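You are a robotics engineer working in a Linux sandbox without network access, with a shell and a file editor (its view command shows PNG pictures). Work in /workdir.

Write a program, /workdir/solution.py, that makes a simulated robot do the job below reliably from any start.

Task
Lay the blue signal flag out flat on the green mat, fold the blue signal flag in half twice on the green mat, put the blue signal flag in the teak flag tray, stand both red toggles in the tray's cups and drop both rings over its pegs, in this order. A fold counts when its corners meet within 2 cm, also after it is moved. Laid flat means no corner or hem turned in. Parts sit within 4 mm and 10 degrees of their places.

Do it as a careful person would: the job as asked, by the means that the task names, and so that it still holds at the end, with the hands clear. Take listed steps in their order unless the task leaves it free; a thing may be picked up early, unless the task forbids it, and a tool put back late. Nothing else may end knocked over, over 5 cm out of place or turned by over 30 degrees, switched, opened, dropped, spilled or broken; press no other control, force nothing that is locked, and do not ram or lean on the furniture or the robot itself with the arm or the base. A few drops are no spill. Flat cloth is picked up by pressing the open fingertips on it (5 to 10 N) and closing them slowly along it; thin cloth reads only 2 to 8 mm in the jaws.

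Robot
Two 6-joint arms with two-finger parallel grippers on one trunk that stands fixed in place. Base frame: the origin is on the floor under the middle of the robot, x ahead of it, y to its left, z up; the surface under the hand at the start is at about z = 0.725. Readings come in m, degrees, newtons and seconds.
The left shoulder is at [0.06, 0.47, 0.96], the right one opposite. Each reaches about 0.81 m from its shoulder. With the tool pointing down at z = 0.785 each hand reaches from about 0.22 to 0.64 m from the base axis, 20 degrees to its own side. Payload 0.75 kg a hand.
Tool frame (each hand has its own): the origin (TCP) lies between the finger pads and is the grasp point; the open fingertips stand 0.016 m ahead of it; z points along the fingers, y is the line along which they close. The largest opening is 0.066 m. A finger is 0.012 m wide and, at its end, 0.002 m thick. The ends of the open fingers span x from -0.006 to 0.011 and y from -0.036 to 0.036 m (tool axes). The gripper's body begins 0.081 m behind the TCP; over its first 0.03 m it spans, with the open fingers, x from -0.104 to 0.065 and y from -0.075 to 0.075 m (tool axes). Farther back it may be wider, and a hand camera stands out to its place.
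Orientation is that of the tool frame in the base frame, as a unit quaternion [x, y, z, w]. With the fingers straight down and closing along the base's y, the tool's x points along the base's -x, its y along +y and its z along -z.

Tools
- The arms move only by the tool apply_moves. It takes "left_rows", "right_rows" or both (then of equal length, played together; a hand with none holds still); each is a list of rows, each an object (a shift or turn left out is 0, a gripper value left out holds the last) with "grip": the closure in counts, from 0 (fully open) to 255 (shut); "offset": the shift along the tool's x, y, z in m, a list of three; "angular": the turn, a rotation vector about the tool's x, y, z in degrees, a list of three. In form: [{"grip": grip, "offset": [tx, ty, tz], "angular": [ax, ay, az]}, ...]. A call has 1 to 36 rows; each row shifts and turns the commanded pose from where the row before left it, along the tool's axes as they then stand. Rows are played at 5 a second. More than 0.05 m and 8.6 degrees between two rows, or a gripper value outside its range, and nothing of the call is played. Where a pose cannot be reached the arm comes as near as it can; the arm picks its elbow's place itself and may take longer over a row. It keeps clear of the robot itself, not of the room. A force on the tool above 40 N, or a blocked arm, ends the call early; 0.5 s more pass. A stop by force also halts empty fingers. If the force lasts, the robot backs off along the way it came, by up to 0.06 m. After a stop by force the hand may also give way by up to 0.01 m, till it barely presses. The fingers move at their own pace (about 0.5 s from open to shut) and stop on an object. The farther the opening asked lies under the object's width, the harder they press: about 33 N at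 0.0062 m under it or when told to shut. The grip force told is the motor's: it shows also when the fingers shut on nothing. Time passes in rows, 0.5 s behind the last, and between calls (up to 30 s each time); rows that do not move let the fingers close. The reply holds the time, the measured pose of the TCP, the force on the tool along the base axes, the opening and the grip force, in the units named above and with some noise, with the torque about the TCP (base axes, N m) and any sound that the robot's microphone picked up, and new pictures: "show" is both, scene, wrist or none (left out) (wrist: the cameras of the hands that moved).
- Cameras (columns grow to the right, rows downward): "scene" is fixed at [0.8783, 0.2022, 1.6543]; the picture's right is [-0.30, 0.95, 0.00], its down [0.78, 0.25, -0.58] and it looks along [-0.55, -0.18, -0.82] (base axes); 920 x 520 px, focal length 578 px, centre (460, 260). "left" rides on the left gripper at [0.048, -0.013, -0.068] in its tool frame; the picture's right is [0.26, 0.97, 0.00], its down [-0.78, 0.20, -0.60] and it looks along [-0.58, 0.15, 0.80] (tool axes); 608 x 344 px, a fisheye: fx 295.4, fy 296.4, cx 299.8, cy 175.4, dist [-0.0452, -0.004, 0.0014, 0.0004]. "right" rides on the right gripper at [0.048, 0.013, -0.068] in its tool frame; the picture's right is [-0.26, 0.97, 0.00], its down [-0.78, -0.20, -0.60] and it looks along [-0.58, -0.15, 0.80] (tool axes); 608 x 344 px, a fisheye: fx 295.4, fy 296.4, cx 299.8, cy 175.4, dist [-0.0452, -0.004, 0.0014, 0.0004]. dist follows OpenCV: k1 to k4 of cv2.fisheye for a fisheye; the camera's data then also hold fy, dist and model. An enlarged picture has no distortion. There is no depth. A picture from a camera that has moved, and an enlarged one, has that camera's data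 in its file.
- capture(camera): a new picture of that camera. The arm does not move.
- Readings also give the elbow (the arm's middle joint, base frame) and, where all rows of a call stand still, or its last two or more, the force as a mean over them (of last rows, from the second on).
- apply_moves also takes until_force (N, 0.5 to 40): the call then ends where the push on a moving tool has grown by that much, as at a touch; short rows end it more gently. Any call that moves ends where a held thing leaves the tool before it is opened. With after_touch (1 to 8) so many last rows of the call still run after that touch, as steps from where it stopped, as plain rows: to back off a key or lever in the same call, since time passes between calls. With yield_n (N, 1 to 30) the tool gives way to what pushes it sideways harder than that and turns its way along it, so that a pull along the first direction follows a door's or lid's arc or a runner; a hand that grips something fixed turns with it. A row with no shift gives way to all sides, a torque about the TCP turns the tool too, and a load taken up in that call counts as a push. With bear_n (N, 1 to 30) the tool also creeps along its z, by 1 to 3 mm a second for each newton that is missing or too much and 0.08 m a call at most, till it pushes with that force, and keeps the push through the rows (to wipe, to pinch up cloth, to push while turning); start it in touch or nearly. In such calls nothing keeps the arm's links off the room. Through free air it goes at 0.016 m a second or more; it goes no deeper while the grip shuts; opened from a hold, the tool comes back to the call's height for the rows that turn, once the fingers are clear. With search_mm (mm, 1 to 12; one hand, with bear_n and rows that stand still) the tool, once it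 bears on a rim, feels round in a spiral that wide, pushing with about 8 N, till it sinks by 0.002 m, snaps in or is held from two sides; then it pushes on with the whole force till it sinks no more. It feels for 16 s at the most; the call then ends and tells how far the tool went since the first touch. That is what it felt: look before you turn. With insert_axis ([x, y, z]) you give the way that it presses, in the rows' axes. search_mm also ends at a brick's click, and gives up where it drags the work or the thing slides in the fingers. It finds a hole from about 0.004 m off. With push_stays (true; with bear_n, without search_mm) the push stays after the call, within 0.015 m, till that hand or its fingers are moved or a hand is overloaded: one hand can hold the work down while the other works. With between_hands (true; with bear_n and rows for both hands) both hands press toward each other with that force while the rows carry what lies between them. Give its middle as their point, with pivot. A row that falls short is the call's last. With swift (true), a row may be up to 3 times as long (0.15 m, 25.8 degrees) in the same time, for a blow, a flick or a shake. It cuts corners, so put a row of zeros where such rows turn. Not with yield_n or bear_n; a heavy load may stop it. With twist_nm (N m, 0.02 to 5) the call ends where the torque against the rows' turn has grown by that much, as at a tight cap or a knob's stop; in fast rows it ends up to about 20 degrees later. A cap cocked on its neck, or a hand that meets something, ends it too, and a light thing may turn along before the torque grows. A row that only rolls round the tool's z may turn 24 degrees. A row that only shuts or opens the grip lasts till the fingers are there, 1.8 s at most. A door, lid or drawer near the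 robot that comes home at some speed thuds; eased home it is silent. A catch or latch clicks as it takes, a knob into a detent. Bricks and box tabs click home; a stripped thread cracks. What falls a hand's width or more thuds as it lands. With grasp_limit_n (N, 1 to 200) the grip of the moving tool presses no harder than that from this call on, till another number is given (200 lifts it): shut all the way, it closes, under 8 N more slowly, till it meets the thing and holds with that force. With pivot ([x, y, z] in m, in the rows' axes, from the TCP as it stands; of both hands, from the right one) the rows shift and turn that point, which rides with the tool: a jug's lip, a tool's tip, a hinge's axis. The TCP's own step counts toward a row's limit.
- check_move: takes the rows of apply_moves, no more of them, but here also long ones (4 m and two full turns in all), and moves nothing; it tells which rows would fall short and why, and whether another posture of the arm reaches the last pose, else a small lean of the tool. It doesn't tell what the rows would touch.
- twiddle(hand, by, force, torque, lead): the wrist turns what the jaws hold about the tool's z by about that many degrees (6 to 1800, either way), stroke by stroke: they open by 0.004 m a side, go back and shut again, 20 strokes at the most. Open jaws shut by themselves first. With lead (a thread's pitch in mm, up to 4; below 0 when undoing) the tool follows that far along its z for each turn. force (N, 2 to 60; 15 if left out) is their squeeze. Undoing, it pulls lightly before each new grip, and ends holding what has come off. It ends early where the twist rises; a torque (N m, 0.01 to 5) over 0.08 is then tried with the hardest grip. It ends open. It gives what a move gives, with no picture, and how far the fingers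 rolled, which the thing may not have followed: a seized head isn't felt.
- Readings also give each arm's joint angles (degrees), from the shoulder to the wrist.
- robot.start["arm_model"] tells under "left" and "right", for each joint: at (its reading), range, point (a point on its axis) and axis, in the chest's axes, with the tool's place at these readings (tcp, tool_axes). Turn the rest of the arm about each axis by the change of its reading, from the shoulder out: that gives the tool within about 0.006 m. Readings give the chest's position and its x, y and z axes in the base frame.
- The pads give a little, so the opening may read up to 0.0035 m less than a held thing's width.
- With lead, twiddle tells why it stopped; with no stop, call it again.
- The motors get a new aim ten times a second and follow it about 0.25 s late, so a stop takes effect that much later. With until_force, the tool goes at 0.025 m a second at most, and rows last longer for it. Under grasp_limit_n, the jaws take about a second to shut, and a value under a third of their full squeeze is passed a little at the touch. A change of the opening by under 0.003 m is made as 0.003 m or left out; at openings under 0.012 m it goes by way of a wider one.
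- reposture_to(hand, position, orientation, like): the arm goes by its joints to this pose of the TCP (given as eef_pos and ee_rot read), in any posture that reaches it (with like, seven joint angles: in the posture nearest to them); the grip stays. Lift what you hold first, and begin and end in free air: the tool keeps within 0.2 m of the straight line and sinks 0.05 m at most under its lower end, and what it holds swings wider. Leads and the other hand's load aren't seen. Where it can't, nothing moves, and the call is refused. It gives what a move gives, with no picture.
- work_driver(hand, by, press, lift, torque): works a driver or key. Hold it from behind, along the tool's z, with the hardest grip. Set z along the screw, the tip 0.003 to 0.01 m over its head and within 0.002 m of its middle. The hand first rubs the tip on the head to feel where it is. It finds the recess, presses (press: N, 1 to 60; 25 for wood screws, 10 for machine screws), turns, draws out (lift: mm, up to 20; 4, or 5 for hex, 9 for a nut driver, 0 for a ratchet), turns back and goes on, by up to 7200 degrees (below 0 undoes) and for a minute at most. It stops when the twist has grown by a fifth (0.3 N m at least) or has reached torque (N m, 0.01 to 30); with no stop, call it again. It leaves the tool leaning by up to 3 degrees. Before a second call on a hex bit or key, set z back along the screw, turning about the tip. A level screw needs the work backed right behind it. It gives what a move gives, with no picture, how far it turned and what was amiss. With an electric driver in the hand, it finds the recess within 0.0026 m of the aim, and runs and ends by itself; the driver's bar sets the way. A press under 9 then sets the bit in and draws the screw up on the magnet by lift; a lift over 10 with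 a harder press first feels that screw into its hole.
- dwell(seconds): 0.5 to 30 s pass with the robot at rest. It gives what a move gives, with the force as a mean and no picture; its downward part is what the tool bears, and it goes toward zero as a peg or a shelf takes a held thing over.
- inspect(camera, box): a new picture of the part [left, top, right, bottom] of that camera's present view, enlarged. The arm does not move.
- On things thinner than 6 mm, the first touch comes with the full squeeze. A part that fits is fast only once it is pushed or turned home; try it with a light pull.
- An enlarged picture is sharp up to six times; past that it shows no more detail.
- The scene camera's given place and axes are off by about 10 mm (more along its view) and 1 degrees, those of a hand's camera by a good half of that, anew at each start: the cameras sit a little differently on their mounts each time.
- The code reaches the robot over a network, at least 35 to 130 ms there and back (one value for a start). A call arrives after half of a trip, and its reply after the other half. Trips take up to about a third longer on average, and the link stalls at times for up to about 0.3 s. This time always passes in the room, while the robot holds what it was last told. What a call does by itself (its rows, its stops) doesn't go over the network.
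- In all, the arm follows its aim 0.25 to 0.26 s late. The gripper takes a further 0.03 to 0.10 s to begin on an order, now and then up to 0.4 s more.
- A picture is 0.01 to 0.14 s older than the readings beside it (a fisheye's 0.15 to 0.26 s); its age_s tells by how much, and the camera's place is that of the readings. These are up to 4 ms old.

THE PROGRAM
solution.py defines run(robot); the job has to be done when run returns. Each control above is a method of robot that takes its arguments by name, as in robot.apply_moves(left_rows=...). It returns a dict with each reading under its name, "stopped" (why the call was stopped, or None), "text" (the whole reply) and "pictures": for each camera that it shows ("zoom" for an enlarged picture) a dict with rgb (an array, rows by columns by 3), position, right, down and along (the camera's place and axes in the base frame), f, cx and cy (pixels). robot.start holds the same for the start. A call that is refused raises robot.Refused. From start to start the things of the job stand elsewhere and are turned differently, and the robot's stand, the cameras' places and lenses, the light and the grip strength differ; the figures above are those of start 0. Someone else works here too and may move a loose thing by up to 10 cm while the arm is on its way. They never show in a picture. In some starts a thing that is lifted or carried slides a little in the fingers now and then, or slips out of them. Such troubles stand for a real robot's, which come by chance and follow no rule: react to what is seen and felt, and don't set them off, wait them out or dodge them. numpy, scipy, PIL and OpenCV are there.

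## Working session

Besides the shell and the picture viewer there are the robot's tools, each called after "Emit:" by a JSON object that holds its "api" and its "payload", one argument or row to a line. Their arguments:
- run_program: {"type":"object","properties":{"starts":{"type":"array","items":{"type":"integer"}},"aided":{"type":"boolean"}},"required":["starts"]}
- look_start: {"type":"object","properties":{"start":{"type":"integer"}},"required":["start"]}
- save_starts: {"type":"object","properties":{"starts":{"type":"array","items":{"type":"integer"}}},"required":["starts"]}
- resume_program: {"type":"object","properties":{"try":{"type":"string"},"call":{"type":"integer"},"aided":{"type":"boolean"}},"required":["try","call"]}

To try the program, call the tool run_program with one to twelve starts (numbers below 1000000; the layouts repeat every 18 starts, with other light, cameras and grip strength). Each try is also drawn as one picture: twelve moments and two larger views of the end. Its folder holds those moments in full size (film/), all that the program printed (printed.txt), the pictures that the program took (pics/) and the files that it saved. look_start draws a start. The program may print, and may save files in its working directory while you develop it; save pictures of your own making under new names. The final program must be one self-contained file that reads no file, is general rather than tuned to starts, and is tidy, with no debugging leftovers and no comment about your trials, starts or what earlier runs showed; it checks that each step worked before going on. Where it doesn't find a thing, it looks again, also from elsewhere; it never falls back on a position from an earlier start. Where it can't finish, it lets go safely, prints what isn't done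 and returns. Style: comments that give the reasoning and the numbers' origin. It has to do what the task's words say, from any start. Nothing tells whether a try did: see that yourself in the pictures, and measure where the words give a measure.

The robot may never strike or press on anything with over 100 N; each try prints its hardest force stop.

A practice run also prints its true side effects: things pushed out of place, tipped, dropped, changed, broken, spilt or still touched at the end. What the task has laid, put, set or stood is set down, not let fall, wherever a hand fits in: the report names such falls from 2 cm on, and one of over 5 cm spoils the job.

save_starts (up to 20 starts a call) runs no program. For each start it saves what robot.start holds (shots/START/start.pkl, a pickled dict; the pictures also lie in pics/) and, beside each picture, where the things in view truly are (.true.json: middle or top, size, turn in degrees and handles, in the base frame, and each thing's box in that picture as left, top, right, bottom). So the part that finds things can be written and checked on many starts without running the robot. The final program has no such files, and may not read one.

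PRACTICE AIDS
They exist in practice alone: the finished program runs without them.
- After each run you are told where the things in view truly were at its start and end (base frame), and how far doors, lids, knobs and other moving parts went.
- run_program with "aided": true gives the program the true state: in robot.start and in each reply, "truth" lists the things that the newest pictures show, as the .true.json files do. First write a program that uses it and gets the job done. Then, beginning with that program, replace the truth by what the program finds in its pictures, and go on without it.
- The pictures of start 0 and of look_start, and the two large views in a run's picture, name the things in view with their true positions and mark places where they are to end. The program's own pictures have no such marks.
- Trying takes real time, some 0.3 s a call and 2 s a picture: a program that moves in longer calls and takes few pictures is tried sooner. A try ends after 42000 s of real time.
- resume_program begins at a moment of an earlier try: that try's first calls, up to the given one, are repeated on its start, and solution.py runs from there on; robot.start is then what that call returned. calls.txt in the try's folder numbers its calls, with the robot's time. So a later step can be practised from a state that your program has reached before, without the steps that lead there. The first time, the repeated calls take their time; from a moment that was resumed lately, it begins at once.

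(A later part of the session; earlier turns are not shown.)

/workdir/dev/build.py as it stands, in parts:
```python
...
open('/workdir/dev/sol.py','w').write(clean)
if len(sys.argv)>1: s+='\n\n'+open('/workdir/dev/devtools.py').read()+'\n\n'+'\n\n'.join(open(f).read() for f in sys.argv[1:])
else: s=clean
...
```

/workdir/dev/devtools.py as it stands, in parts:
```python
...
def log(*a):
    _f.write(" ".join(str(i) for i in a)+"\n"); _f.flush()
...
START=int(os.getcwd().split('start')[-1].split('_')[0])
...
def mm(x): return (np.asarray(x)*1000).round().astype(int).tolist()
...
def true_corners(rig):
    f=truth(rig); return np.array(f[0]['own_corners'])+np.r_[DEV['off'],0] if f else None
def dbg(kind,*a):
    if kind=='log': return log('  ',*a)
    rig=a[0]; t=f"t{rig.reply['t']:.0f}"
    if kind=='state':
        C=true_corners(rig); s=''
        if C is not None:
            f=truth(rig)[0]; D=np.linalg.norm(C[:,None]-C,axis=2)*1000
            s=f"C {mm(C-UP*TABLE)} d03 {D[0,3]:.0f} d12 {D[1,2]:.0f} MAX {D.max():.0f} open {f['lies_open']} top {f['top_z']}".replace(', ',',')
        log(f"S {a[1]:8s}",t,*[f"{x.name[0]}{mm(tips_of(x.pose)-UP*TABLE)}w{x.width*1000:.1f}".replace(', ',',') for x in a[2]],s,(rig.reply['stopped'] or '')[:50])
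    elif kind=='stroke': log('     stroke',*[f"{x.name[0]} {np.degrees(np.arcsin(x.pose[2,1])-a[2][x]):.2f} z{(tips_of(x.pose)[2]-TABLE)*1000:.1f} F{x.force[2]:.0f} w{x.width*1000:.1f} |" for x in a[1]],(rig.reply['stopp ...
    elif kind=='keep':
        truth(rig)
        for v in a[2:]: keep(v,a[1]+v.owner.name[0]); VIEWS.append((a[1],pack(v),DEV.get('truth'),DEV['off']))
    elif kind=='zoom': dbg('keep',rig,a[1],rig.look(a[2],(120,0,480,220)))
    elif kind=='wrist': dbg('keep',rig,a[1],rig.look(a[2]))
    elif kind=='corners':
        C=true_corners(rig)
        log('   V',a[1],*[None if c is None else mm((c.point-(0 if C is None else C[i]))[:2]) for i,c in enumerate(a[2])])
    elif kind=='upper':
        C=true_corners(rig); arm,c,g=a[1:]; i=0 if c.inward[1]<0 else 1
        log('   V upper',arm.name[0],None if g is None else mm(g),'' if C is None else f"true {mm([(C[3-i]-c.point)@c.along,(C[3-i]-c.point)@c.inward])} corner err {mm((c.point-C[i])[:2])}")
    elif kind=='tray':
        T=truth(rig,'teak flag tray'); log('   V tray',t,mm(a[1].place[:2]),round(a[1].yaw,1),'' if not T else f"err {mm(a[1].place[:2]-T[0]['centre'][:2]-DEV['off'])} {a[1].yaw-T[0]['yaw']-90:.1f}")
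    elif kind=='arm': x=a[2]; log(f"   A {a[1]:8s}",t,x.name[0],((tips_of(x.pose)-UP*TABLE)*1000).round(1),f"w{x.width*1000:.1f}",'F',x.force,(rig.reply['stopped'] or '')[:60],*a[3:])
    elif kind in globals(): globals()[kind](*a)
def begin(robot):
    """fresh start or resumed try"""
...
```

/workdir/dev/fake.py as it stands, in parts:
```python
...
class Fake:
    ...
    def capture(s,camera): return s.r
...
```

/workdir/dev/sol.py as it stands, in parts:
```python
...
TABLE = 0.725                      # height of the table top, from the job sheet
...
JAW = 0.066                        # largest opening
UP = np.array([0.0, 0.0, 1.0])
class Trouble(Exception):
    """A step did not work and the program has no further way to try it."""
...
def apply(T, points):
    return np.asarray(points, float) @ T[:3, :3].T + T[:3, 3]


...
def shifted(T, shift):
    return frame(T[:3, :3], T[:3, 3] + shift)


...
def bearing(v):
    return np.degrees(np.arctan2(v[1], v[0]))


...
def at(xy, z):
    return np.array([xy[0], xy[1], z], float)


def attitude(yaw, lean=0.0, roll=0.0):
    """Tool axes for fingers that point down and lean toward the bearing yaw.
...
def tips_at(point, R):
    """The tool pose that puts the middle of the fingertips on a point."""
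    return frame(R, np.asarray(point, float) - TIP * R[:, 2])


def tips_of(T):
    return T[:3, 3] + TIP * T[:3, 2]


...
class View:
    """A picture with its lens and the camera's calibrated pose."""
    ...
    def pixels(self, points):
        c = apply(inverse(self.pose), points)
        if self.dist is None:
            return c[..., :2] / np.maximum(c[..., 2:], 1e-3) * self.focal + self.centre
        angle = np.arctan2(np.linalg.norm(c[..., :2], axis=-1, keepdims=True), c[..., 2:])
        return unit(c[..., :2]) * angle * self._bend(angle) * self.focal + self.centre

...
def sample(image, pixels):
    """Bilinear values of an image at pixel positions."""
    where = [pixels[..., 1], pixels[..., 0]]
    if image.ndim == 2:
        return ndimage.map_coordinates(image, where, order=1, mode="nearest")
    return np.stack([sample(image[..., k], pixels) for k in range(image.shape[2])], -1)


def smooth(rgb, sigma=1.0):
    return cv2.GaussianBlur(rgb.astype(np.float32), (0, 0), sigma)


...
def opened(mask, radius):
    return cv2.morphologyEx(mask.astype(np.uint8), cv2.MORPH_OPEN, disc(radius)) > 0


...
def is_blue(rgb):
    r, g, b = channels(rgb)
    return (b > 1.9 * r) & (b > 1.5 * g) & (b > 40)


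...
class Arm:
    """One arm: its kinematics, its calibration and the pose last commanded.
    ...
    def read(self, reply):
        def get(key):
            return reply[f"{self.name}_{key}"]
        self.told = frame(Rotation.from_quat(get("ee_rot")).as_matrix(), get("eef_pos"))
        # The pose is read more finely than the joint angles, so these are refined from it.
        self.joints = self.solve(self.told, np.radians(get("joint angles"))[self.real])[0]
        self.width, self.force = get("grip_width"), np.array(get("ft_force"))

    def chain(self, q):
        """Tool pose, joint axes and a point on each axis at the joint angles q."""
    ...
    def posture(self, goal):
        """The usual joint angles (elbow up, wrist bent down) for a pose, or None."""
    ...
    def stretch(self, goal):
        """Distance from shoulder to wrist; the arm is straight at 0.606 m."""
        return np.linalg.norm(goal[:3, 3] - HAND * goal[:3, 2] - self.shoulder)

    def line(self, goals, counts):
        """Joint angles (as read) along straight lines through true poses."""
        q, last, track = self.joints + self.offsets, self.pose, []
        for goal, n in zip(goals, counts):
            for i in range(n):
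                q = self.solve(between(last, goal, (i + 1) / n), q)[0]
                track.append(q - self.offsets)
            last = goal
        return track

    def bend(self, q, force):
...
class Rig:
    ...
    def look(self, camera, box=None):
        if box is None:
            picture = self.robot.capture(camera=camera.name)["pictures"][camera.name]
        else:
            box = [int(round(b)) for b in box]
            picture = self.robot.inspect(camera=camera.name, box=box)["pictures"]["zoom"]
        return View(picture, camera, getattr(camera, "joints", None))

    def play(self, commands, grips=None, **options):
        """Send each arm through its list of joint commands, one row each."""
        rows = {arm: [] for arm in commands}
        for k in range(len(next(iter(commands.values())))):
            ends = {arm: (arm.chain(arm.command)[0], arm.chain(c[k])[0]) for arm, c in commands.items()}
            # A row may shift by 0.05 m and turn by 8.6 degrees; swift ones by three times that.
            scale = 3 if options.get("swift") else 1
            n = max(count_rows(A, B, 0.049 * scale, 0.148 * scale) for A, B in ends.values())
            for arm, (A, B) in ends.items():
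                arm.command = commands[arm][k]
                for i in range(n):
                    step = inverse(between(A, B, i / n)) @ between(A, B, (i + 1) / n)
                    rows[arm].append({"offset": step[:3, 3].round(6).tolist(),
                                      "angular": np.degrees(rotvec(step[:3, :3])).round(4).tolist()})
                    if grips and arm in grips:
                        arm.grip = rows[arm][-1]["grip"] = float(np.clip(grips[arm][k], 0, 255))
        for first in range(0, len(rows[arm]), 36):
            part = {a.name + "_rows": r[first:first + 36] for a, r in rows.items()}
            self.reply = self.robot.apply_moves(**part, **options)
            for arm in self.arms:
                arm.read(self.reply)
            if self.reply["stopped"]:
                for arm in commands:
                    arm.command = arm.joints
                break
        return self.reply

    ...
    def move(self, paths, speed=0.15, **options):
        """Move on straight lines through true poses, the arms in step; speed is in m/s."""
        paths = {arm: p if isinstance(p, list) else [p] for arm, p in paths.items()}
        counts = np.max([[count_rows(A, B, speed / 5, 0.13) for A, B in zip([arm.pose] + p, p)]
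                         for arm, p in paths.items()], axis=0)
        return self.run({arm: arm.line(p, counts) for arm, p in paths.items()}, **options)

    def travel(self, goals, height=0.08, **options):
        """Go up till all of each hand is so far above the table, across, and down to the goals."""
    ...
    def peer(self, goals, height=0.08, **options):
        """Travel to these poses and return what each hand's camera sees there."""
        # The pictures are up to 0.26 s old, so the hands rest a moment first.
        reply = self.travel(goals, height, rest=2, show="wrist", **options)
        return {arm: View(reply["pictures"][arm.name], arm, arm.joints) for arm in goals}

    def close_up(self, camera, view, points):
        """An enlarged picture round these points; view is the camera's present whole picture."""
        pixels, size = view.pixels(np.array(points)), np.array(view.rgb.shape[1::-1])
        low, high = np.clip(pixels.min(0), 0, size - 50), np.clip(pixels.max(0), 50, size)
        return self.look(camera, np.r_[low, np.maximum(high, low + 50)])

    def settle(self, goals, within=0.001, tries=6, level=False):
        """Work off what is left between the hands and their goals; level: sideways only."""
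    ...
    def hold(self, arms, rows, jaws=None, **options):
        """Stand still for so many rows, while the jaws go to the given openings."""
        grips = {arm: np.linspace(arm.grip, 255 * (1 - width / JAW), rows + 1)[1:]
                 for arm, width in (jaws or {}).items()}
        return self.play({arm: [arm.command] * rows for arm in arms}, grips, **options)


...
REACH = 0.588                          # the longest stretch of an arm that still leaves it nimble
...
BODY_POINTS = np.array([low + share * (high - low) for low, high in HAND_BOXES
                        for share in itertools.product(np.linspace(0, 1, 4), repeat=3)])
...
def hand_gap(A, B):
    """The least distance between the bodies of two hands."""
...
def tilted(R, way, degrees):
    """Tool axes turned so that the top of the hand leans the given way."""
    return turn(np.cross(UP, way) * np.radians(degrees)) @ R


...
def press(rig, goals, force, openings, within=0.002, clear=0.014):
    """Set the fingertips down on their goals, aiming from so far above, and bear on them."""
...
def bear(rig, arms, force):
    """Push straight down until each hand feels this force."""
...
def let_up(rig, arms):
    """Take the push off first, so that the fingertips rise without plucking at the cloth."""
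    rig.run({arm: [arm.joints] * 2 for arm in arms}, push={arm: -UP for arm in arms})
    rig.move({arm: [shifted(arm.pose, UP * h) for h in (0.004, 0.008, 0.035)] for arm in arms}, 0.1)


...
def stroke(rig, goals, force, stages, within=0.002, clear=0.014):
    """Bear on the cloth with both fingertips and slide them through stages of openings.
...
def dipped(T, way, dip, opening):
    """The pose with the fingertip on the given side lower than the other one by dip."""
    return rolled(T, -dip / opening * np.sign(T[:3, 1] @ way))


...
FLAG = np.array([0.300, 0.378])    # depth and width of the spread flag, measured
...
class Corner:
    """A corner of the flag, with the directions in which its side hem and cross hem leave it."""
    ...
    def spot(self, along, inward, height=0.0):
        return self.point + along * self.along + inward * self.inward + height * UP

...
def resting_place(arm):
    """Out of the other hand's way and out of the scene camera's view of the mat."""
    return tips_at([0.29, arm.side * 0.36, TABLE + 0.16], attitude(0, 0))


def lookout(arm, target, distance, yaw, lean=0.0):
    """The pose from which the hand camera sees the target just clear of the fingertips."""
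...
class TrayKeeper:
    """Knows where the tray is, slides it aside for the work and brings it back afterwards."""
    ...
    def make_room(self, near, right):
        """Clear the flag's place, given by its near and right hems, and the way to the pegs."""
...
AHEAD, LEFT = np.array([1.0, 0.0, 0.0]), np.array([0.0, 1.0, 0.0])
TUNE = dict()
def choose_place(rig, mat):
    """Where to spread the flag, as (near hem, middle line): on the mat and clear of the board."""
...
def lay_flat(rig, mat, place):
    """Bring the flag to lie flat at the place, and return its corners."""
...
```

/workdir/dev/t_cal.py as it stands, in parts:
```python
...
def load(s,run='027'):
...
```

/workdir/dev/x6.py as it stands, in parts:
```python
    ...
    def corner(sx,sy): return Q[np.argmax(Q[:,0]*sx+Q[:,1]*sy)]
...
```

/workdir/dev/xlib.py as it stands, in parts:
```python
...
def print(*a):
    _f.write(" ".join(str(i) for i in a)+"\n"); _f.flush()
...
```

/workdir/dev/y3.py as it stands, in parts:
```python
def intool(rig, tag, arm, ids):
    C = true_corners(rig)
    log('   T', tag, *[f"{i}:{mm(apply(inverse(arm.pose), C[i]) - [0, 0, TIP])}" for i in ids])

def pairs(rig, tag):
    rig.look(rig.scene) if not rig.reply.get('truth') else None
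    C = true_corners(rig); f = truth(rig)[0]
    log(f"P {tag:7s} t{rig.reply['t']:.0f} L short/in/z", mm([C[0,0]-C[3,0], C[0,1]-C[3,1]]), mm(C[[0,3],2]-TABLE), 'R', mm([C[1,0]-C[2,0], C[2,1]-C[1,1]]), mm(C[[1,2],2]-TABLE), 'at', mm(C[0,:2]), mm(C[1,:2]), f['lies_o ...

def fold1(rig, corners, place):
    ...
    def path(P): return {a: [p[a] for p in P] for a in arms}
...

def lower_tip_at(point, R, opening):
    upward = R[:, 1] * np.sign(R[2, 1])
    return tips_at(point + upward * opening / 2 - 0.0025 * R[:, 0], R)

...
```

```bash
cd /workdir && for d in runs/013_*; do grep -h '^mode' $d/log.txt; grep -hE 'GAP|FOLD' $d/log.txt | cut -c1-200 | sed 's/  */ /g'; done | head -60
```

```text
mode B 1 1 cw 0.122 0 fr
 GAPS drag t 10.0 [[0.264, 0.197, 0.725], [0.263, -0.179, 0.738], [0.56, -0.18, 0.725], [0.563, 0.189, 0.736]] open 1.0 top 0.738 | 03 [299. -8. 11.] 12 [297. -1. -13.] 01 [ -1. -376. 13.] max
 GAPS FLAT t 12.5 [[0.263, 0.197, 0.725], [0.26, -0.177, 0.736], [0.559, -0.183, 0.725], [0.561, 0.192, 0.736]] open 1.0 top 0.739 | 03 [298. -5. 11.] 12 [299. -6. -11.] 01 [ -3. -374. 11.] ma
 GAPS shut t 28.0 [[0.294, 0.197, 0.725], [0.293, -0.179, 0.738], [0.522, -0.184, 0.725], [0.52, 0.191, 0.737]] open 0.78 top 0.744 | 03 [226. -6. 12.] 12 [229. -5. -13.] 01 [ -1. -376. 13.] m
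 GAPS L1 t 34.5 [[0.447, 0.191, 0.728], [0.441, -0.187, 0.725], [0.43, -0.187, 0.725], [0.436, 0.188, 0.736]] open 0.38 top 0.757 | 03 [-11. -3. 8.] 12 [-11. 0. 0.] 01 [ -6. -378. -3.] max
 GAPS FOLD1 t 37.3 [[0.455, 0.2, 0.728], [0.435, -0.179, 0.725], [0.423, -0.177, 0.726], [0.442, 0.193, 0.741]] open 0.43 top 0.745 | 03 [-13. -7. 13.] 12 [-12. 2. 1.] 01 [ -20. -379. -3.] m
 GAPS shut t 58.7 [[0.457, 0.166, 0.727], [0.455, -0.139, 0.725], [0.446, -0.137, 0.726], [0.443, 0.162, 0.74]] open 0.35 top 0.76 | 03 [-14. -4. 13.] 12 [-9. 2. 1.] 01 [ -2. -305. -2.] max 3
 GAPS undone t 62.7 [[0.457, 0.166, 0.728], [0.457, -0.138, 0.725], [0.446, -0.137, 0.726], [0.443, 0.162, 0.74]] open 0.35 top 0.759 | 03 [-14. -4. 12.] 12 [-11. 1. 1.] 01 [ 0. -304. -3.]
 GAPS shut t 75.1 [[0.457, 0.166, 0.727], [0.457, -0.137, 0.725], [0.447, -0.137, 0.726], [0.443, 0.161, 0.74]] open 0.35 top 0.759 | 03 [-14. -5. 13.] 12 [-10. 0. 1.] 01 [ 0. -303. -2.] m
 GAPS undone t 79.1 [[0.457, 0.166, 0.728], [0.458, -0.137, 0.725], [0.448, -0.136, 0.726], [0.443, 0.161, 0.74]] open 0.35 top 0.759 | 03 [-14. -5. 12.] 12 [-10. 1. 1.] 01 [ 1. -303. -3.]
 GAPS shut t 90.8 [[0.457, 0.166, 0.727], [0.458, -0.137, 0.725], [0.448, -0.136, 0.726], [0.443, 0.161, 0.74]] open 0.35 top 0.759 | 03 [-14. -5. 13.] 12 [-10. 1. 1.] 01 [ 1. -303. -2.] m
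 GAPS undone t 94.8 [[0.457, 0.166, 0.728], [0.459, -0.137, 0.725], [0.448, -0.136, 0.726], [0.443, 0.161, 0.74]] open 0.35 top 0.759 | 03 [-14. -5. 12.] 12 [-11. 1. 1.] 01 [ 2. -303. -3.]
 GAPS swung t 99.8 [[0.504, -0.029, 0.728], [0.495, -0.102, 0.725], [0.495, -0.166, 0.787], [0.524, -0.135, 0.785]] open 0.14 top 0.913 | 03 [ 20. -106. 57.] 12 [ 0. -64. 62.] 01 [ -9. -73. -3
 GAPS L2 t 103.7 [[0.517, -0.017, 0.73], [0.515, -0.071, 0.737], [0.397, -0.207, 0.727], [0.446, -0.149, 0.733]] open 0.27 top 0.765 | 03 [ -71. -132. 3.] 12 [-118. -136. -10.] 01 [ -2. -54. 7
 GAPS FOLD2 t 106.7 [[0.516, -0.019, 0.728], [0.515, -0.071, 0.737], [0.399, -0.208, 0.727], [0.444, -0.151, 0.736]] open 0.28 top 0.765 | 03 [ -72. -132. 8.] 12 [-116. -137. -10.] 01 [ -1. -52.
 GAPS shut3 t 125.5 [[0.516, -0.019, 0.728], [0.515, -0.071, 0.737], [0.399, -0.208, 0.727], [0.444, -0.151, 0.736]] open 0.28 top 0.765 | 03 [ -72. -132. 8.] 12 [-116. -137. -10.] 01 [ -1. -52.
 GAPS mid t 130.4 [[0.516, -0.019, 0.728], [0.515, -0.071, 0.737], [0.399, -0.208, 0.727], [0.444, -0.151, 0.736]] open 0.28 top 0.765 | 03 [ -72. -132. 8.] 12 [-116. -137. -10.] 01 [ -1. -52. 
 GAPS in t 134.3 [[0.516, -0.019, 0.728], [0.515, -0.071, 0.737], [0.399, -0.208, 0.727], [0.444, -0.151, 0.736]] open 0.28 top 0.765 | 03 [ -72. -132. 8.] 12 [-116. -137. -10.] 01 [ -1. -52. 
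 GAPS TRAY t 139.2 [[0.516, -0.019, 0.728], [0.515, -0.071, 0.737], [0.399, -0.208, 0.727], [0.444, -0.151, 0.736]] open 0.28 top 0.765 | 03 [ -72. -132. 8.] 12 [-116. -137. -10.] 01 [ -1. -52. 
mode B 1 2 ccw 0.108 0 nr
 GAPS drag t 10.1 [[0.258, 0.194, 0.725], [0.259, -0.182, 0.735], [0.558, -0.182, 0.725], [0.557, 0.189, 0.739]] open 1.0 top 0.739 | 03 [299. -5. 14.] 12 [299. 0. -10.] 01 [ 1. -376. 10.] m
 GAPS FLAT t 12.5 [[0.258, 0.193, 0.725], [0.259, -0.182, 0.735], [0.559, -0.184, 0.725], [0.557, 0.191, 0.737]] open 1.0 top 0.737 | 03 [299. -2. 12.] 12 [300. -2. -10.] 01 [ 1. -375. 10.] m
 GAPS shut t 27.1 [[0.289, 0.192, 0.725], [0.299, -0.182, 0.74], [0.517, -0.187, 0.725], [0.518, 0.189, 0.737]] open 0.78 top 0.744 | 03 [229. -3. 12.] 12 [218. -5. -15.] 01 [ 10. -374. 15.] m
 GAPS L1 t 33.8 [[0.448, 0.191, 0.728], [0.429, -0.158, 0.725], [0.439, -0.184, 0.731], [0.436, 0.19, 0.736]] open 0.39 top 0.757 | 03 [-12. -1. 8.] 12 [ 10. -26. 6.] 01 [ -19. -349. -3.] max
 GAPS FOLD1 t 36.6 [[0.444, 0.182, 0.728], [0.434, -0.166, 0.725], [0.443, -0.193, 0.731], [0.432, 0.177, 0.738]] open 0.43 top 0.745 | 03 [-12. -5. 10.] 12 [ 9. -27. 6.] 01 [ -10. -348. -3.]
 GAPS shut t 63.2 [[0.48, 0.131, 0.727], [0.448, -0.127, 0.725], [0.465, -0.148, 0.733], [0.465, 0.132, 0.738]] open 0.35 top 0.745 | 03 [-15. 1. 11.] 12 [ 17. -21. 8.] 01 [ -32. -258. -2.] m
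 GAPS swung t 68.5 [[0.48, 0.126, 0.774], [0.471, 0.1, 0.77], [0.491, 0.12, 0.767], [0.442, 0.121, 0.778]] open 0.08 top 0.923 | 03 [-38. -5. 4.] 12 [20. 20. -3.] 01 [ -9. -26. -4.] max 50.0
 GAPS L2 t 72.5 [[0.454, 0.103, 0.727], [0.457, 0.08, 0.725], [0.471, 0.095, 0.725], [0.434, 0.076, 0.725]] open 0.19 top 0.752 | 03 [-20. -27. -2.] 12 [14. 15. 0.] 01 [ 3. -23. -2.] max 42.0
 GAPS FOLD2 t 75.3 [[0.455, 0.103, 0.725], [0.458, 0.079, 0.725], [0.474, 0.091, 0.725], [0.435, 0.076, 0.725]] open 0.2 top 0.746 | 03 [-20. -27. 0.] 12 [16. 12. 0.] 01 [ 3. -24. 0.] max 42.0
 GAPS shut3 t 92.5 [[0.443, 0.098, 0.725], [0.441, 0.074, 0.725], [0.458, 0.085, 0.725], [0.421, 0.073, 0.725]] open 0.17 top 0.759 | 03 [-22. -25. 0.] 12 [17. 11. 0.] 01 [ -2. -24. 0.] max 39.
 GAPS mid t 98.6 [[0.358, -0.157, 0.725], [0.395, -0.159, 0.725], [0.384, -0.146, 0.726], [0.386, -0.178, 0.725]] open 0.15 top 0.812 | 03 [ 28. -21. 0.] 12 [-11. 13. 1.] 01 [37. -2. 0.] max 3
 GAPS in t 102.6 [[0.4, -0.303, 0.731], [0.432, -0.313, 0.731], [0.433, -0.318, 0.732], [0.401, -0.315, 0.731]] open 0.17 top 0.775 | 03 [ 1. -12. 0.] 12 [ 1. -5. 1.] 01 [ 32. -10. 0.] max 36.
 GAPS TRAY t 107.8 [[0.4, -0.304, 0.731], [0.431, -0.314, 0.731], [0.433, -0.318, 0.732], [0.402, -0.315, 0.731]] open 0.18 top 0.768 | 03 [ 2. -11. 0.] 12 [ 2. -4. 1.] 01 [ 31. -10. 0.] max 3
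mode B 2 1 ccw 0.122 1 nr
 GAPS drag t 10.1 [[0.268, 0.197, 0.725], [0.264, -0.18, 0.734], [0.56, -0.179, 0.725], [0.557, 0.195, 0.738]] open 1.0 top 0.738 | 03 [289. -2. 13.] 12 [296. 1. -9.] 01 [ -4. -377. 9.] max
 GAPS FLAT t 12.6 [[0.267, 0.192, 0.725], [0.263, -0.176, 0.735], [0.553, -0.178, 0.725], [0.555, 0.19, 0.736]] open 0.97 top 0.739 | 03 [288. -2. 11.] 12 [290. -2. -10.] 01 [ -4. -368. 10.] m
 GAPS shut t 26.6 [[0.301, 0.196, 0.725], [0.301, -0.181, 0.736], [0.515, -0.182, 0.725], [0.517, 0.191, 0.738]] open 0.75 top 0.748 | 03 [216. -5. 13.] 12 [214. -1. -11.] 01 [ 0. -377. 11.] 
 GAPS L1 t 33.4 [[0.45, 0.193, 0.727], [0.446, -0.187, 0.725], [0.445, -0.18, 0.726], [0.443, 0.194, 0.737]] open 0.42 top 0.758 | 03 [-7. 1. 10.] 12 [-1. 7. 1.] 01 [ -4. -380. -2.] max 381.0
 GAPS FOLD1 t 36.3 [[0.45, 0.193, 0.727], [0.445, -0.187, 0.725], [0.444, -0.18, 0.726], [0.443, 0.193, 0.738]] open 0.44 top 0.738 | 03 [-7. 0. 11.] 12 [-1. 7. 1.] 01 [ -5. -380. -2.] max 380
 GAPS shut t 59.5 [[0.495, 0.13, 0.727], [0.501, -0.133, 0.725], [0.498, -0.13, 0.726], [0.489, 0.13, 0.738]] open 0.37 top 0.751 | 03 [-6. 0. 11.] 12 [-3. 3. 1.] 01 [ 6. -263. -2.] max 264.0
 GAPS undone t 63.7 [[0.495, 0.13, 0.727], [0.501, -0.133, 0.725], [0.498, -0.13, 0.726], [0.489, 0.13, 0.739]] open 0.37 top 0.751 | 03 [-6. 0. 12.] 12 [-3. 3. 1.] 01 [ 6. -263. -2.] max 264
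 GAPS shut t 78.4 [[0.495, 0.13, 0.727], [0.501, -0.133, 0.725], [0.498, -0.13, 0.726], [0.489, 0.13, 0.739]] open 0.37 top 0.751 | 03 [-6. 0. 12.] 12 [-3. 3. 1.] 01 [ 6. -263. -2.] max 264.0
 GAPS undone t 82.7 [[0.495, 0.13, 0.727], [0.502, -0.132, 0.725], [0.498, -0.13, 0.726], [0.489, 0.13, 0.738]] open 0.37 top 0.75 | 03 [-6. 0. 11.] 12 [-4. 2. 1.] 01 [ 7. -262. -2.] max 263.
 GAPS shut t 96.2 [[0.496, 0.133, 0.727], [0.506, -0.129, 0.725], [0.502, -0.127, 0.726], [0.49, 0.133, 0.738]] open 0.37 top 0.752 | 03 [-6. 0. 11.] 12 [-4. 2. 1.] 01 [ 10. -262. -2.] max 263
 GAPS undone t 102.0 [[0.496, 0.133, 0.727], [0.506, -0.129, 0.725], [0.502, -0.127, 0.726], [0.49, 0.133, 0.738]] open 0.37 top 0.751 | 03 [-6. 0. 11.] 12 [-4. 2. 1.] 01 [ 10. -262. -2.] max 
 GAPS swung t 107.1 [[0.497, 0.102, 0.727], [0.545, 0.021, 0.725], [0.463, 0.164, 0.819], [0.508, 0.019, 0.797]] open 0.16 top 0.941 | 03 [ 11. -83. 70.] 12 [-82. 143. 94.] 01 [ 48. -81. -2.] max
 GAPS L2 t 110.9 [[0.47, 0.048, 0.748], [0.517, 0.05, 0.745], [0.434, 0.165, 0.757], [0.447, 0.027, 0.759]] open 0.23 top 0.78 | 03 [-23. -21. 11.] 12 [-83. 115. 12.] 01 [47. 2. -3.] max 142.0
 GAPS FOLD2 t 113.8 [[0.466, 0.048, 0.746], [0.515, 0.048, 0.74], [0.428, 0.167, 0.752], [0.444, 0.027, 0.757]] open 0.23 top 0.777 | 03 [-22. -21. 11.] 12 [-87. 119. 12.] 01 [49. 0. -6.] max 148
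 GAPS shut3 t 131.0 [[0.466, 0.048, 0.746], [0.515, 0.048, 0.74], [0.428, 0.167, 0.752], [0.444, 0.027, 0.757]] open 0.23 top 0.777 | 03 [-22. -21. 11.] 12 [-87. 119. 12.] 01 [49. 0. -6.] max 148
 GAPS mid t 137.0 [[0.466, 0.048, 0.746], [0.515, 0.048, 0.74], [0.428, 0.167, 0.752], [0.444, 0.027, 0.757]] open 0.23 top 0.777 | 03 [-22. -21. 11.] 12 [-87. 119. 12.] 01 [49. 0. -6.] max 148.0
 GAPS in t 140.8 [[0.466, 0.048, 0.746], [0.515, 0.048, 0.74], [0.428, 0.167, 0.752], [0.444, 0.027, 0.757]] open 0.23 top 0.777 | 03 [-22. -21. 11.] 12 [-87. 119. 12.] 01 [49. 0. -6.] max 148.0
 GAPS TRAY t 145.7 [[0.466, 0.048, 0.746], [0.515, 0.048, 0.74], [0.428, 0.167, 0.752], [0.444, 0.027, 0.757]] open 0.23 top 0.777 | 03 [-22. -21. 11.] 12 [-87. 119. 12.] 01 [49. 0. -6.] max 148.
mode B 3 1 ccw 0.108 1 nr
 GAPS drag t 10.0 [[0.265, 0.198, 0.725], [0.262, -0.179, 0.734], [0.56, -0.176, 0.725], [0.552, 0.196, 0.742]] open 1.0 top 0.742 | 03 [287. -2. 17.] 12 [298. 3. -9.] 01 [ -3. -377. 9.] ma
 GAPS FLAT t 12.4 [[0.286, 0.189, 0.725], [0.263, -0.166, 0.735], [0.548, -0.175, 0.725], [0.547, 0.194, 0.741]] open 0.89 top 0.742 | 03 [261. 5. 16.] 12 [285. -9. -10.] 01 [ -23. -355. 10.] 
 GAPS shut t 29.0 [[0.316, 0.196, 0.725], [0.297, -0.18, 0.735], [0.51, -0.179, 0.725], [0.515, 0.196, 0.74]] open 0.73 top 0.746 | 03 [199. 0. 15.] 12 [213. 1. -10.] 01 [ -19. -376. 10.] max
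 GAPS L1 t 35.4 [[0.445, 0.185, 0.726], [0.445, -0.192, 0.725], [0.439, -0.18, 0.726], [0.433, 0.196, 0.735]] open 0.38 top 0.757 | 03 [-12. 11. 9.] 12 [-6. 12. 1.] 01 [ 0. -377. -1.] max 38
 GAPS FOLD1 t 38.2 [[0.443, 0.184, 0.726], [0.444, -0.194, 0.725], [0.438, -0.181, 0.726], [0.432, 0.193, 0.735]] open 0.41 top 0.741 | 03 [-11. 9. 9.] 12 [-6. 13. 1.] 01 [ 1. -378. -1.] ma
 GAPS shut t 61.4 [[0.484, 0.124, 0.727], [0.502, -0.13, 0.725], [0.494, -0.124, 0.726], [0.477, 0.134, 0.736]] open 0.34 top 0.76 | 03 [-7. 10. 9.] 12 [-8. 6. 1.] 01 [ 18. -254. -2.] max 265.
 GAPS undone t 64.8 [[0.485, 0.124, 0.727], [0.502, -0.13, 0.725], [0.494, -0.124, 0.726], [0.478, 0.133, 0.736]] open 0.34 top 0.76 | 03 [-7. 9. 9.] 12 [-8. 6. 1.] 01 [ 17. -254. -2.] max 26
```

```bash
cd /workdir && cat > /tmp/k.py <<'E'
import sys,pickle; sys.path.insert(0,'/workdir/dev')
from sol import *
np.set_printoptions(suppress=True,precision=0,linewidth=200)
st=pickle.load(open('/workdir/shots/0/start.pkl','rb')); R=Arm('right',st); L=Arm('left',st)
print(np.degrees(R.limits).T)
def hand(x,y,h,t,yaw=180,lean=-12): return tips_at([x,y,TABLE+h],tilted(attitude(yaw,lean),LEFT,t))
for p in [(0.35,-0.17,0.01,-30),(0.35,-0.27,0.177,-10),(0.37,-0.24,0.174,0),(0.37,-0.18,0.15,14),(0.37,-0.12,0.1,28),(0.37,-0.07,0.012,28),(0.36,-0.01,0.012,28),(0.36,-0.01,0.012,10)]:
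    q=R.posture(hand(*p)); q2=R.posture(hand(*p,yaw=0,lean=12)); print(p,None if q is None else np.degrees(q),None if q2 is None else np.degrees(q2),round(R.stretch(hand(*p)),3))
E
python3 /tmp/k.py; sed -n '66,76p' runs/030_start216/calls.txt
```

```text
[[-175. -104.    2. -175. -105. -175.]
 [ 175.   70.  178.  175.  126.  175.]]
(0.35, -0.17, 0.01, -30) [ 38.  29. 128. 112.  16. 113.] [ 38.  29. 128. 112.  16. -67.] 0.316
(0.35, -0.27, 0.177, -10) [  34.   -4.  125.    2.   44. -147.] [ 34.  -4. 125.   2.  44.  33.] 0.331
(0.37, -0.24, 0.174, 0) [  41.    5.  113.  -10.   53. -134.] [ 41.   5. 113. -10.  53.  46.] 0.382
(0.37, -0.18, 0.15, 14) [  52.   22.   96.  -20.   67. -121.] [ 52.  22.  96. -20.  68.  59.] 0.448
(0.37, -0.12, 0.1, 28) [  59.   43.   71.  -25.   84. -117.] [ 59.  43.  71. -24.  84.  63.] 0.524
(0.37, -0.07, 0.012, 28) [  62.   62.   53.  -24.   85. -115.] [ 62.  62.  53. -24.  85.  65.] 0.567
(0.36, -0.01, 0.012, 28) None None 0.616
(0.36, -0.01, 0.012, 10) [  63.   58.   57.  -16.   70. -112.] [ 63.  58.  57. -16.  70.  68.] 0.559
66 87.9 s apply_moves
67 88.7 s apply_moves
68 89.5 s apply_moves
69 90.2 s apply_moves
70 90.3 s inspect
71 91.7 s apply_moves
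72 91.8 s inspect
73 93.5 s apply_moves
74 93.6 s inspect
75 95.0 s apply_moves
76 95.1 s capture
```

```bash
cd /workdir && python3 - <<'E'
import re
s=open('src/20_arm.py').read()
s=s.replace('''            if self.reply["stopped"]:
                for arm in commands:''','''            if self.reply["stopped"]:
                dbg('log', 'STOP', self.reply['t'], self.reply['stopped'][:70])
                for arm in commands:''')
s=s.replace('''                track.append(q - self.offsets)
            last = goal
''','''                track.append(q - self.offsets)
            dbg('reach', self, goal, q)
            last = goal
''')
open('src/20_arm.py','w').write(s)
s=open('dev/devtools.py').read()
s=s.replace('''    rig=a[0]; t=''','''    if kind=='reach':
        e=np.linalg.norm(tips_of(a[0].chain(a[2])[0])-tips_of(a[1]))
        if e>0.002: log('   UNREACHED',a[0].name,mm(e),mm(tips_of(a[1])),np.degrees(a[2]).round())
        return
    rig=a[0]; t=''')
open('dev/devtools.py','w').write(s)
y3=open('dev/y3.py').read()
head=y3[:y3.index('def lower_tip_at')]
open('dev/ycommon.py','w').write(head)
E
cat > dev/y4.py <<'E'
def lower_tip_at(point, R, opening):
    upward = R[:, 1] * np.sign(R[2, 1])
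    return tips_at(point + upward * (opening / 2 + 0.002) - 0.0025 * R[:, 0], R)

def find_arch(view, corner):
    s, d = np.meshgrid(np.arange(-0.02, 0.085, 0.0005), np.arange(-0.03, 0.06, 0.0005))
    blue = opened(is_blue(smooth(sample(view.rgb, view.pixels(corner.spot(s[..., None], d[..., None], 0.001))))), 1)
    has = blue[d[:, 0] < 0.04].any(0); s = s[0][has]; depth = d[blue.argmax(0), 0][has]
    if len(s) < 40: return None
    hull = cv2.convexHull(np.c_[np.r_[s, s[0], s[-1]], np.r_[depth, 1, 1]].astype(np.float32))[:, 0]
    hull = hull[hull[:, 1] < 0.5]; hull = hull[np.argsort(hull[:, 0])]
    notch = depth - np.interp(s, *hull.T); k = np.argmax(notch)
    run = ndimage.label(notch > notch[k] / 3)[0]; on = run == run[k]
    return s[on].mean(), np.interp(s[on].mean(), *hull.T), notch[k], np.ptp(s[on])

def right_corner(rig):
    C = true_corners(rig); return Corner([max(C[1, 0], C[2, 0]), C[1, 1]], -AHEAD, LEFT)

def make_arch(rig, c):
    left, right = rig.arms
    push, inset, kind = TUNE['push'], TUNE['inset'], TUNE['kind']
    R = attitude(bearing(c.inward), 10)
    if kind == 'free':
        T = tips_at(c.spot(-0.008, inset), tilted(R, c.along, 4)); w0 = w1 = 0.0
        E = shifted(T, c.along * (push + 0.006))
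    elif kind == 'two':
        w0 = w1 = 0.04
        T = tips_at(c.spot(-0.014, inset + w0 / 2), attitude(bearing(-c.along), 4)); E = shifted(T, c.along * (push + 0.006))
    else:
        w0 = 0.064; w1 = w0 - push - 0.004
        T = dipped(tips_at(c.spot(-0.004 + w0 / 2, inset), R), -c.along, 0.001, w0); E = shifted(T, c.along * (w0 - w1) / 2)
    rig.travel({right: shifted(T, UP * 0.04), left: resting_place(left)}, 0.05, jaws={right: w0})
    if kind == 'free': press(rig, {right: T}, TUNE['force'], {right: w0}, 0.002, 0.012)
    else: stroke(rig, {right: T}, TUNE['force'], {right: [[w0]]}, 0.002, 0.016)
    dbg('arm', rig, 'down', right, mm(tips_of(right.pose) - c.point))
    E = tips_at(at(tips_of(E), tips_of(right.pose)[2]), E[:3, :3])
    rig.move({right: E}, 0.03, push={right: TUNE['force'] * (0.6 * c.along - UP)}, jaws={right: w1}, show='wrist')
    dbg('arm', rig, 'pushed', right, mm(tips_of(right.pose) - tips_of(E))); pairs(rig, 'pushed'); dbg('zoom', rig, 'pushed', right)
    let_up(rig, [right])

def grip2(rig):
    left, right = rig.arms
    for attempt in range(2):
        make_arch(rig, right_corner(rig))
        c = right_corner(rig)
        v = rig.peer({right: lookout(right, c.spot(0.03, 0.005), 0.17, 90, 22)}, 0.03, jaws={right: JAW})[right]
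        pairs(rig, 'arch'); c = right_corner(rig)
        z = rig.close_up(right, v, [c.spot(s, d) for s in (-.02, .09) for d in (-.03, .06)]); dbg('keep', rig, 'arch', z)
        arch = find_arch(z, c); log('   V arch', None if arch is None else mm(arch))
        s, d = arch[:2] if arch and arch[2] > 0.005 and 0.008 < arch[0] < 0.06 else (0.022, 0)
        R = tilted(attitude(bearing(-c.along), TUNE['lean']), c.inward, -TUNE['tilt']); w = 0.05
        def pose(depth, h, opening=w, s=s): return lower_tip_at(c.spot(s, d + depth, h), R, opening)
        rig.travel({right: pose(-0.014, 0.02)}, 0.02, jaws={right: w})
        rig.move({right: pose(-0.008, 0.005)}, 0.06); rig.settle({right: pose(-0.008, 0.003)}, 0.001, 3)
        log('   q', np.degrees(right.joints).round())
        dbg('zoom', rig, '2before', right)
        rig.move({right: pose(TUNE['deep'], 0.002)}, 0.03); dbg('arm', rig, '2in', right, mm(tips_of(right.pose) - tips_of(pose(TUNE['deep'], 0.002)))); dbg('zoom', rig, '2in', right)
        s2 = max(s - TUNE['back'], 0.012)
        rig.move({right: pose(TUNE['deep'] + 0.004, 0.010, 0, s2)}, 0.02, jaws={right: 0}, rest=2, show='wrist'); dbg('zoom', rig, '2shut', right); intool(rig, f'shut w{right.width*1000:.1f}', right, (1, 2))
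        rig.move({right: tips_at(tips_of(right.pose) + UP * 0.045 + LEFT * 0.012, tilted(attitude(0, 0), LEFT, -20))}, 0.08, rest=1, show='wrist'); dbg('zoom', rig, '2up', right); intool(rig, f'up w{right.width*1000:.1f}', right, (1, 2))
        C = true_corners(rig)
        if min(C[1, 2], C[2, 2]) > TABLE + 0.022: log('GRIP ok', attempt); return
        log('GRIP FAILED', attempt)
        rig.move({right: pose(0.0, 0.012, 0)}, 0.06); rig.move({right: pose(0.0, 0.008)}, 0.04, jaws={right: w})
        rig.move({right: [pose(-0.02, 0.008), pose(-0.025, 0.04)]}, 0.06); pairs(rig, 'back')
    raise Trouble('no end')

def fold2(rig, mat, place):
    left, right = rig.arms
    half, radius = FLAG[1] / 2 - 0.012, 0.162
    meet = max(place[1] - 0.02, mat.place[1] - 0.05, -0.02)
    start = tips_of(right.pose)
    def hand(x, y, height, tilt):
        return tips_at([x, y, TABLE + height], tilted(attitude(0, 0), LEFT, tilt))
    drawn = meet - 0.251
    rig.move({right: [hand(start[0], start[1] + 0.005, 0.09, -10), hand(start[0], (start[1] + drawn) / 2, radius + 0.015, 0), hand(start[0], drawn, radius + 0.015, 0)]}, 0.1, show='wrist')
    def find():
        C = true_corners(rig); return Corner((C[0] + C[3]) / 2, -AHEAD, -LEFT), np.clip(((C[1] + C[2]) / 2 - tips_of(right.pose))[0], 0.0, 0.05)
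    dbg('state', rig, '2drag', [right]); end, off = find()
    tilt = 28
    while tilt > -10 and right.stretch(hand(end.point[0] - off, end.point[1] - 0.014, 0.012, tilt)) > REACH: tilt -= 2
    log('   tilt', tilt)
    def arc(degrees):
        angle = np.radians(degrees); reach = radius * (1 - 0.1 * np.sin(2 * angle))
        return hand(end.point[0] - off, end.point[1] - half + reach * np.sin(angle), reach * np.cos(angle) + 0.012, tilt * min(1, degrees / 50))
    watch = lookout(left, end.spot(0.01, 0.02), 0.25, -90, 28)
    rig.travel({left: watch}, jaws={left: JAW})
    for stations in ((0, 25), (50, 72)):
        reply = rig.move({right: [arc(d) for d in stations]}, 0.1, rest=1, show="wrist")
        intool(rig, 'arc', right, (1, 2)); end, off = find()
    def see(tag):
        v = View(rig.robot.capture(camera='left')['pictures']['left'], left, left.joints) if 'lv' not in DEV else DEV['lv']; DEV['lv'] = v
        box = [end.spot(s, d, h) for s in (-.03, .08) for d in (-.03, .07) for h in (0, 0.04)]
        dbg('keep', rig, tag, rig.close_up(left, v, box)); rig.look(rig.scene) if False else None; dbg('state', rig, tag, [right])
    for h in (0.03, TUNE['h2']):
        goal = {right: hand(end.point[0] - off, end.point[1] - TUNE['short'], h, tilt)}
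        reply = rig.move(goal, 0.05, rest=1, show='wrist'); intool(rig, 'low', right, (1, 2)); end, off = find()
    goal = {right: hand(end.point[0] - off, end.point[1] - TUNE['short'], h, tilt)}
    rig.settle(goal, 0.0015, 2); log('   gap', mm(hand_gap(left.pose, right.pose))); rig.hold([right], 1, show='wrist'); see('2laid')
    T = shifted(goal[right], -LEFT * 0.003)
    rig.move({right: T}, 0.04, jaws={right: 0.008}, rest=1, show='wrist'); see('2open')
    T = tips_at(tips_of(T) + LEFT * 0.028, tilted(attitude(0, 0), LEFT, tilt - 18))
    rig.move({right: [T, shifted(T, UP * 0.05 - LEFT * 0.01), shifted(T, UP * 0.07 - LEFT * 0.06)]}, 0.06, show='wrist'); see('FOLD2')
    T = tips_at(end.spot(0.012, 0.010), attitude(90, 15))
    rig.travel({right: shifted(T, UP * 0.04 - LEFT * 0.02), left: resting_place(left)}, 0.04, jaws={right: 0.008})
    rig.move({right: [shifted(T, UP * 0.022 - LEFT * 0.016), shifted(T, UP * 0.006)]}, 0.05, free=False); bear(rig, [right], 6.0); let_up(rig, [right])
    v = rig.peer({right: lookout(right, end.spot(0.05, 0.07), 0.24, 90, 0)}, 0.06, jaws={right: JAW})[right]
    dbg('keep', rig, 'PAT', rig.close_up(right, v, [end.spot(s, d) for s in (-.03, .17) for d in (-.03, .2)])); dbg('state', rig, 'PAT', [])
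    return Corner(end.point - [0.128, 0, 0], AHEAD, -LEFT)

@guarded
def run(robot):
    rig,mat=begin(robot); k=ORDER.index(START)
    TUNE.update(open1=0.044,f1=9.0,bias=0.004,run=0.1,kind=['free','pin','two'][k%3],push=[0.032,0.044][k//3%2],inset=[0.010,0.018][k//6],force=6.0,
                tilt=[45,36][k%2],lean=0,deep=0.014,back=[0.0,0.012][k//2%2],h2=0.010,short=0.018)
    log('mode',*[f'{a}={b}' for a,b in TUNE.items()][4:])
    keeper=TrayKeeper(rig)
    rig.travel({arm: resting_place(arm) for arm in rig.arms})
    place=choose_place(rig,mat); log('place',place,mat.place)
    keeper.find(); keeper.make_room(0.32,place[1]-FLAG[1]/2-0.012)
    corners=lay_flat(rig,mat,place)
    ends=fold1(rig,corners,place); pairs(rig,'FOLD1')
    grip2(rig)
    fold2(rig,mat,place)
ORDER=[216,217,218,219,220,221,222,223,224,228,230,232]
E
python3 dev/build.py dev/ycommon.py dev/y4.py && python3 dev/lint.py; cat > /tmp/k.py <<'E'
import sys,pickle; sys.path.insert(0,'/workdir/dev')
from sol import *
np.set_printoptions(suppress=True,precision=0,linewidth=200)
st=pickle.load(open('/workdir/shots/0/start.pkl','rb')); R=Arm('right',st); L=Arm('left',st)
def lower_tip_at(point, R, opening):
    upward = R[:, 1] * np.sign(R[2, 1])
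    return tips_at(point + upward * (opening / 2 + 0.002) - 0.0025 * R[:, 0], R)
for y in (-0.25,-0.19,-0.12):
  for t in (36,45):
    for lean in (0,-15):
        T=lower_tip_at(np.array([0.32,y,TABLE+0.002]),tilted(attitude(0,lean),LEFT,-t),0.05); q=R.posture(T)
        T0=lower_tip_at(np.array([0.32,y,TABLE+0.01]),tilted(attitude(0,lean),LEFT,-t),0.0)
        p=np.vstack([apply(T,BODY_POINTS),apply(T0,BODY_POINTS)]); low=p[p[:,2]<TABLE+0.036]
        print(y,t,lean,None if q is None else np.degrees(q),'minz',(p[:,2].min()-TABLE)*1000//1,'reach',(y-low[:,1].min())*1000//1 if len(low) else None)
from sol import lookout
for y in (-0.02,0.05):
    W=lookout(L,np.array([0.37,y-0.02,TABLE]),0.25,-90,28)
    print(tips_of(W)*1000,np.degrees(L.posture(W)),[round(hand_gap(W,tips_at([0.35,y-0.018,TABLE+h],tilted(attitude(0,0),LEFT,t)))*1000) for h,t in ((0.01,24),(0.06,24),(0.01,10),(0.06,6))])
E
python3 /tmp/k.py
```

```text
-0.25 36 0 [ 24.  27. 134.  85.  33. -56.] minz 39.0 reach None
-0.25 36 -15 [ 21.  32. 122.  59.  47. -34.] minz 30.0 reach 109.0
-0.25 45 0 [ 18.  30. 135.  93.  42. -70.] minz 21.0 reach 128.0
-0.25 45 -15 [ 16.  35. 123.  67.  52. -48.] minz 13.0 reach 130.0
-0.19 36 0 [ 34.  29. 128.  88.  29. -48.] minz 39.0 reach None
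-0.19 36 -15 [ 29.  35. 116.  62.  45. -27.] minz 30.0 reach 109.0
-0.19 45 0 [ 29.  32. 130. 100.  39. -65.] minz 21.0 reach 128.0
-0.19 45 -15 [ 26.  37. 118.  72.  50. -42.] minz 13.0 reach 130.0
-0.12 36 0 [ 43.  33. 118.  84.  26. -34.] minz 39.0 reach None
-0.12 36 -15 [ 38.  39. 107.  62.  44. -17.] minz 30.0 reach 109.0
-0.12 45 0 [ 40.  35. 122. 103.  34. -56.] minz 21.0 reach 128.0
-0.12 45 -15 [ 35.  40. 110.  75.  47. -34.] minz 13.0 reach 130.0
[353.  55. 847.] [ 47.  25.  99.  31.  39. -65.] [0, 0, 15, 0]
[353. 125. 847.] [ 40.  18. 111.  36.  38. -77.] [0, 0, 15, 0]
```

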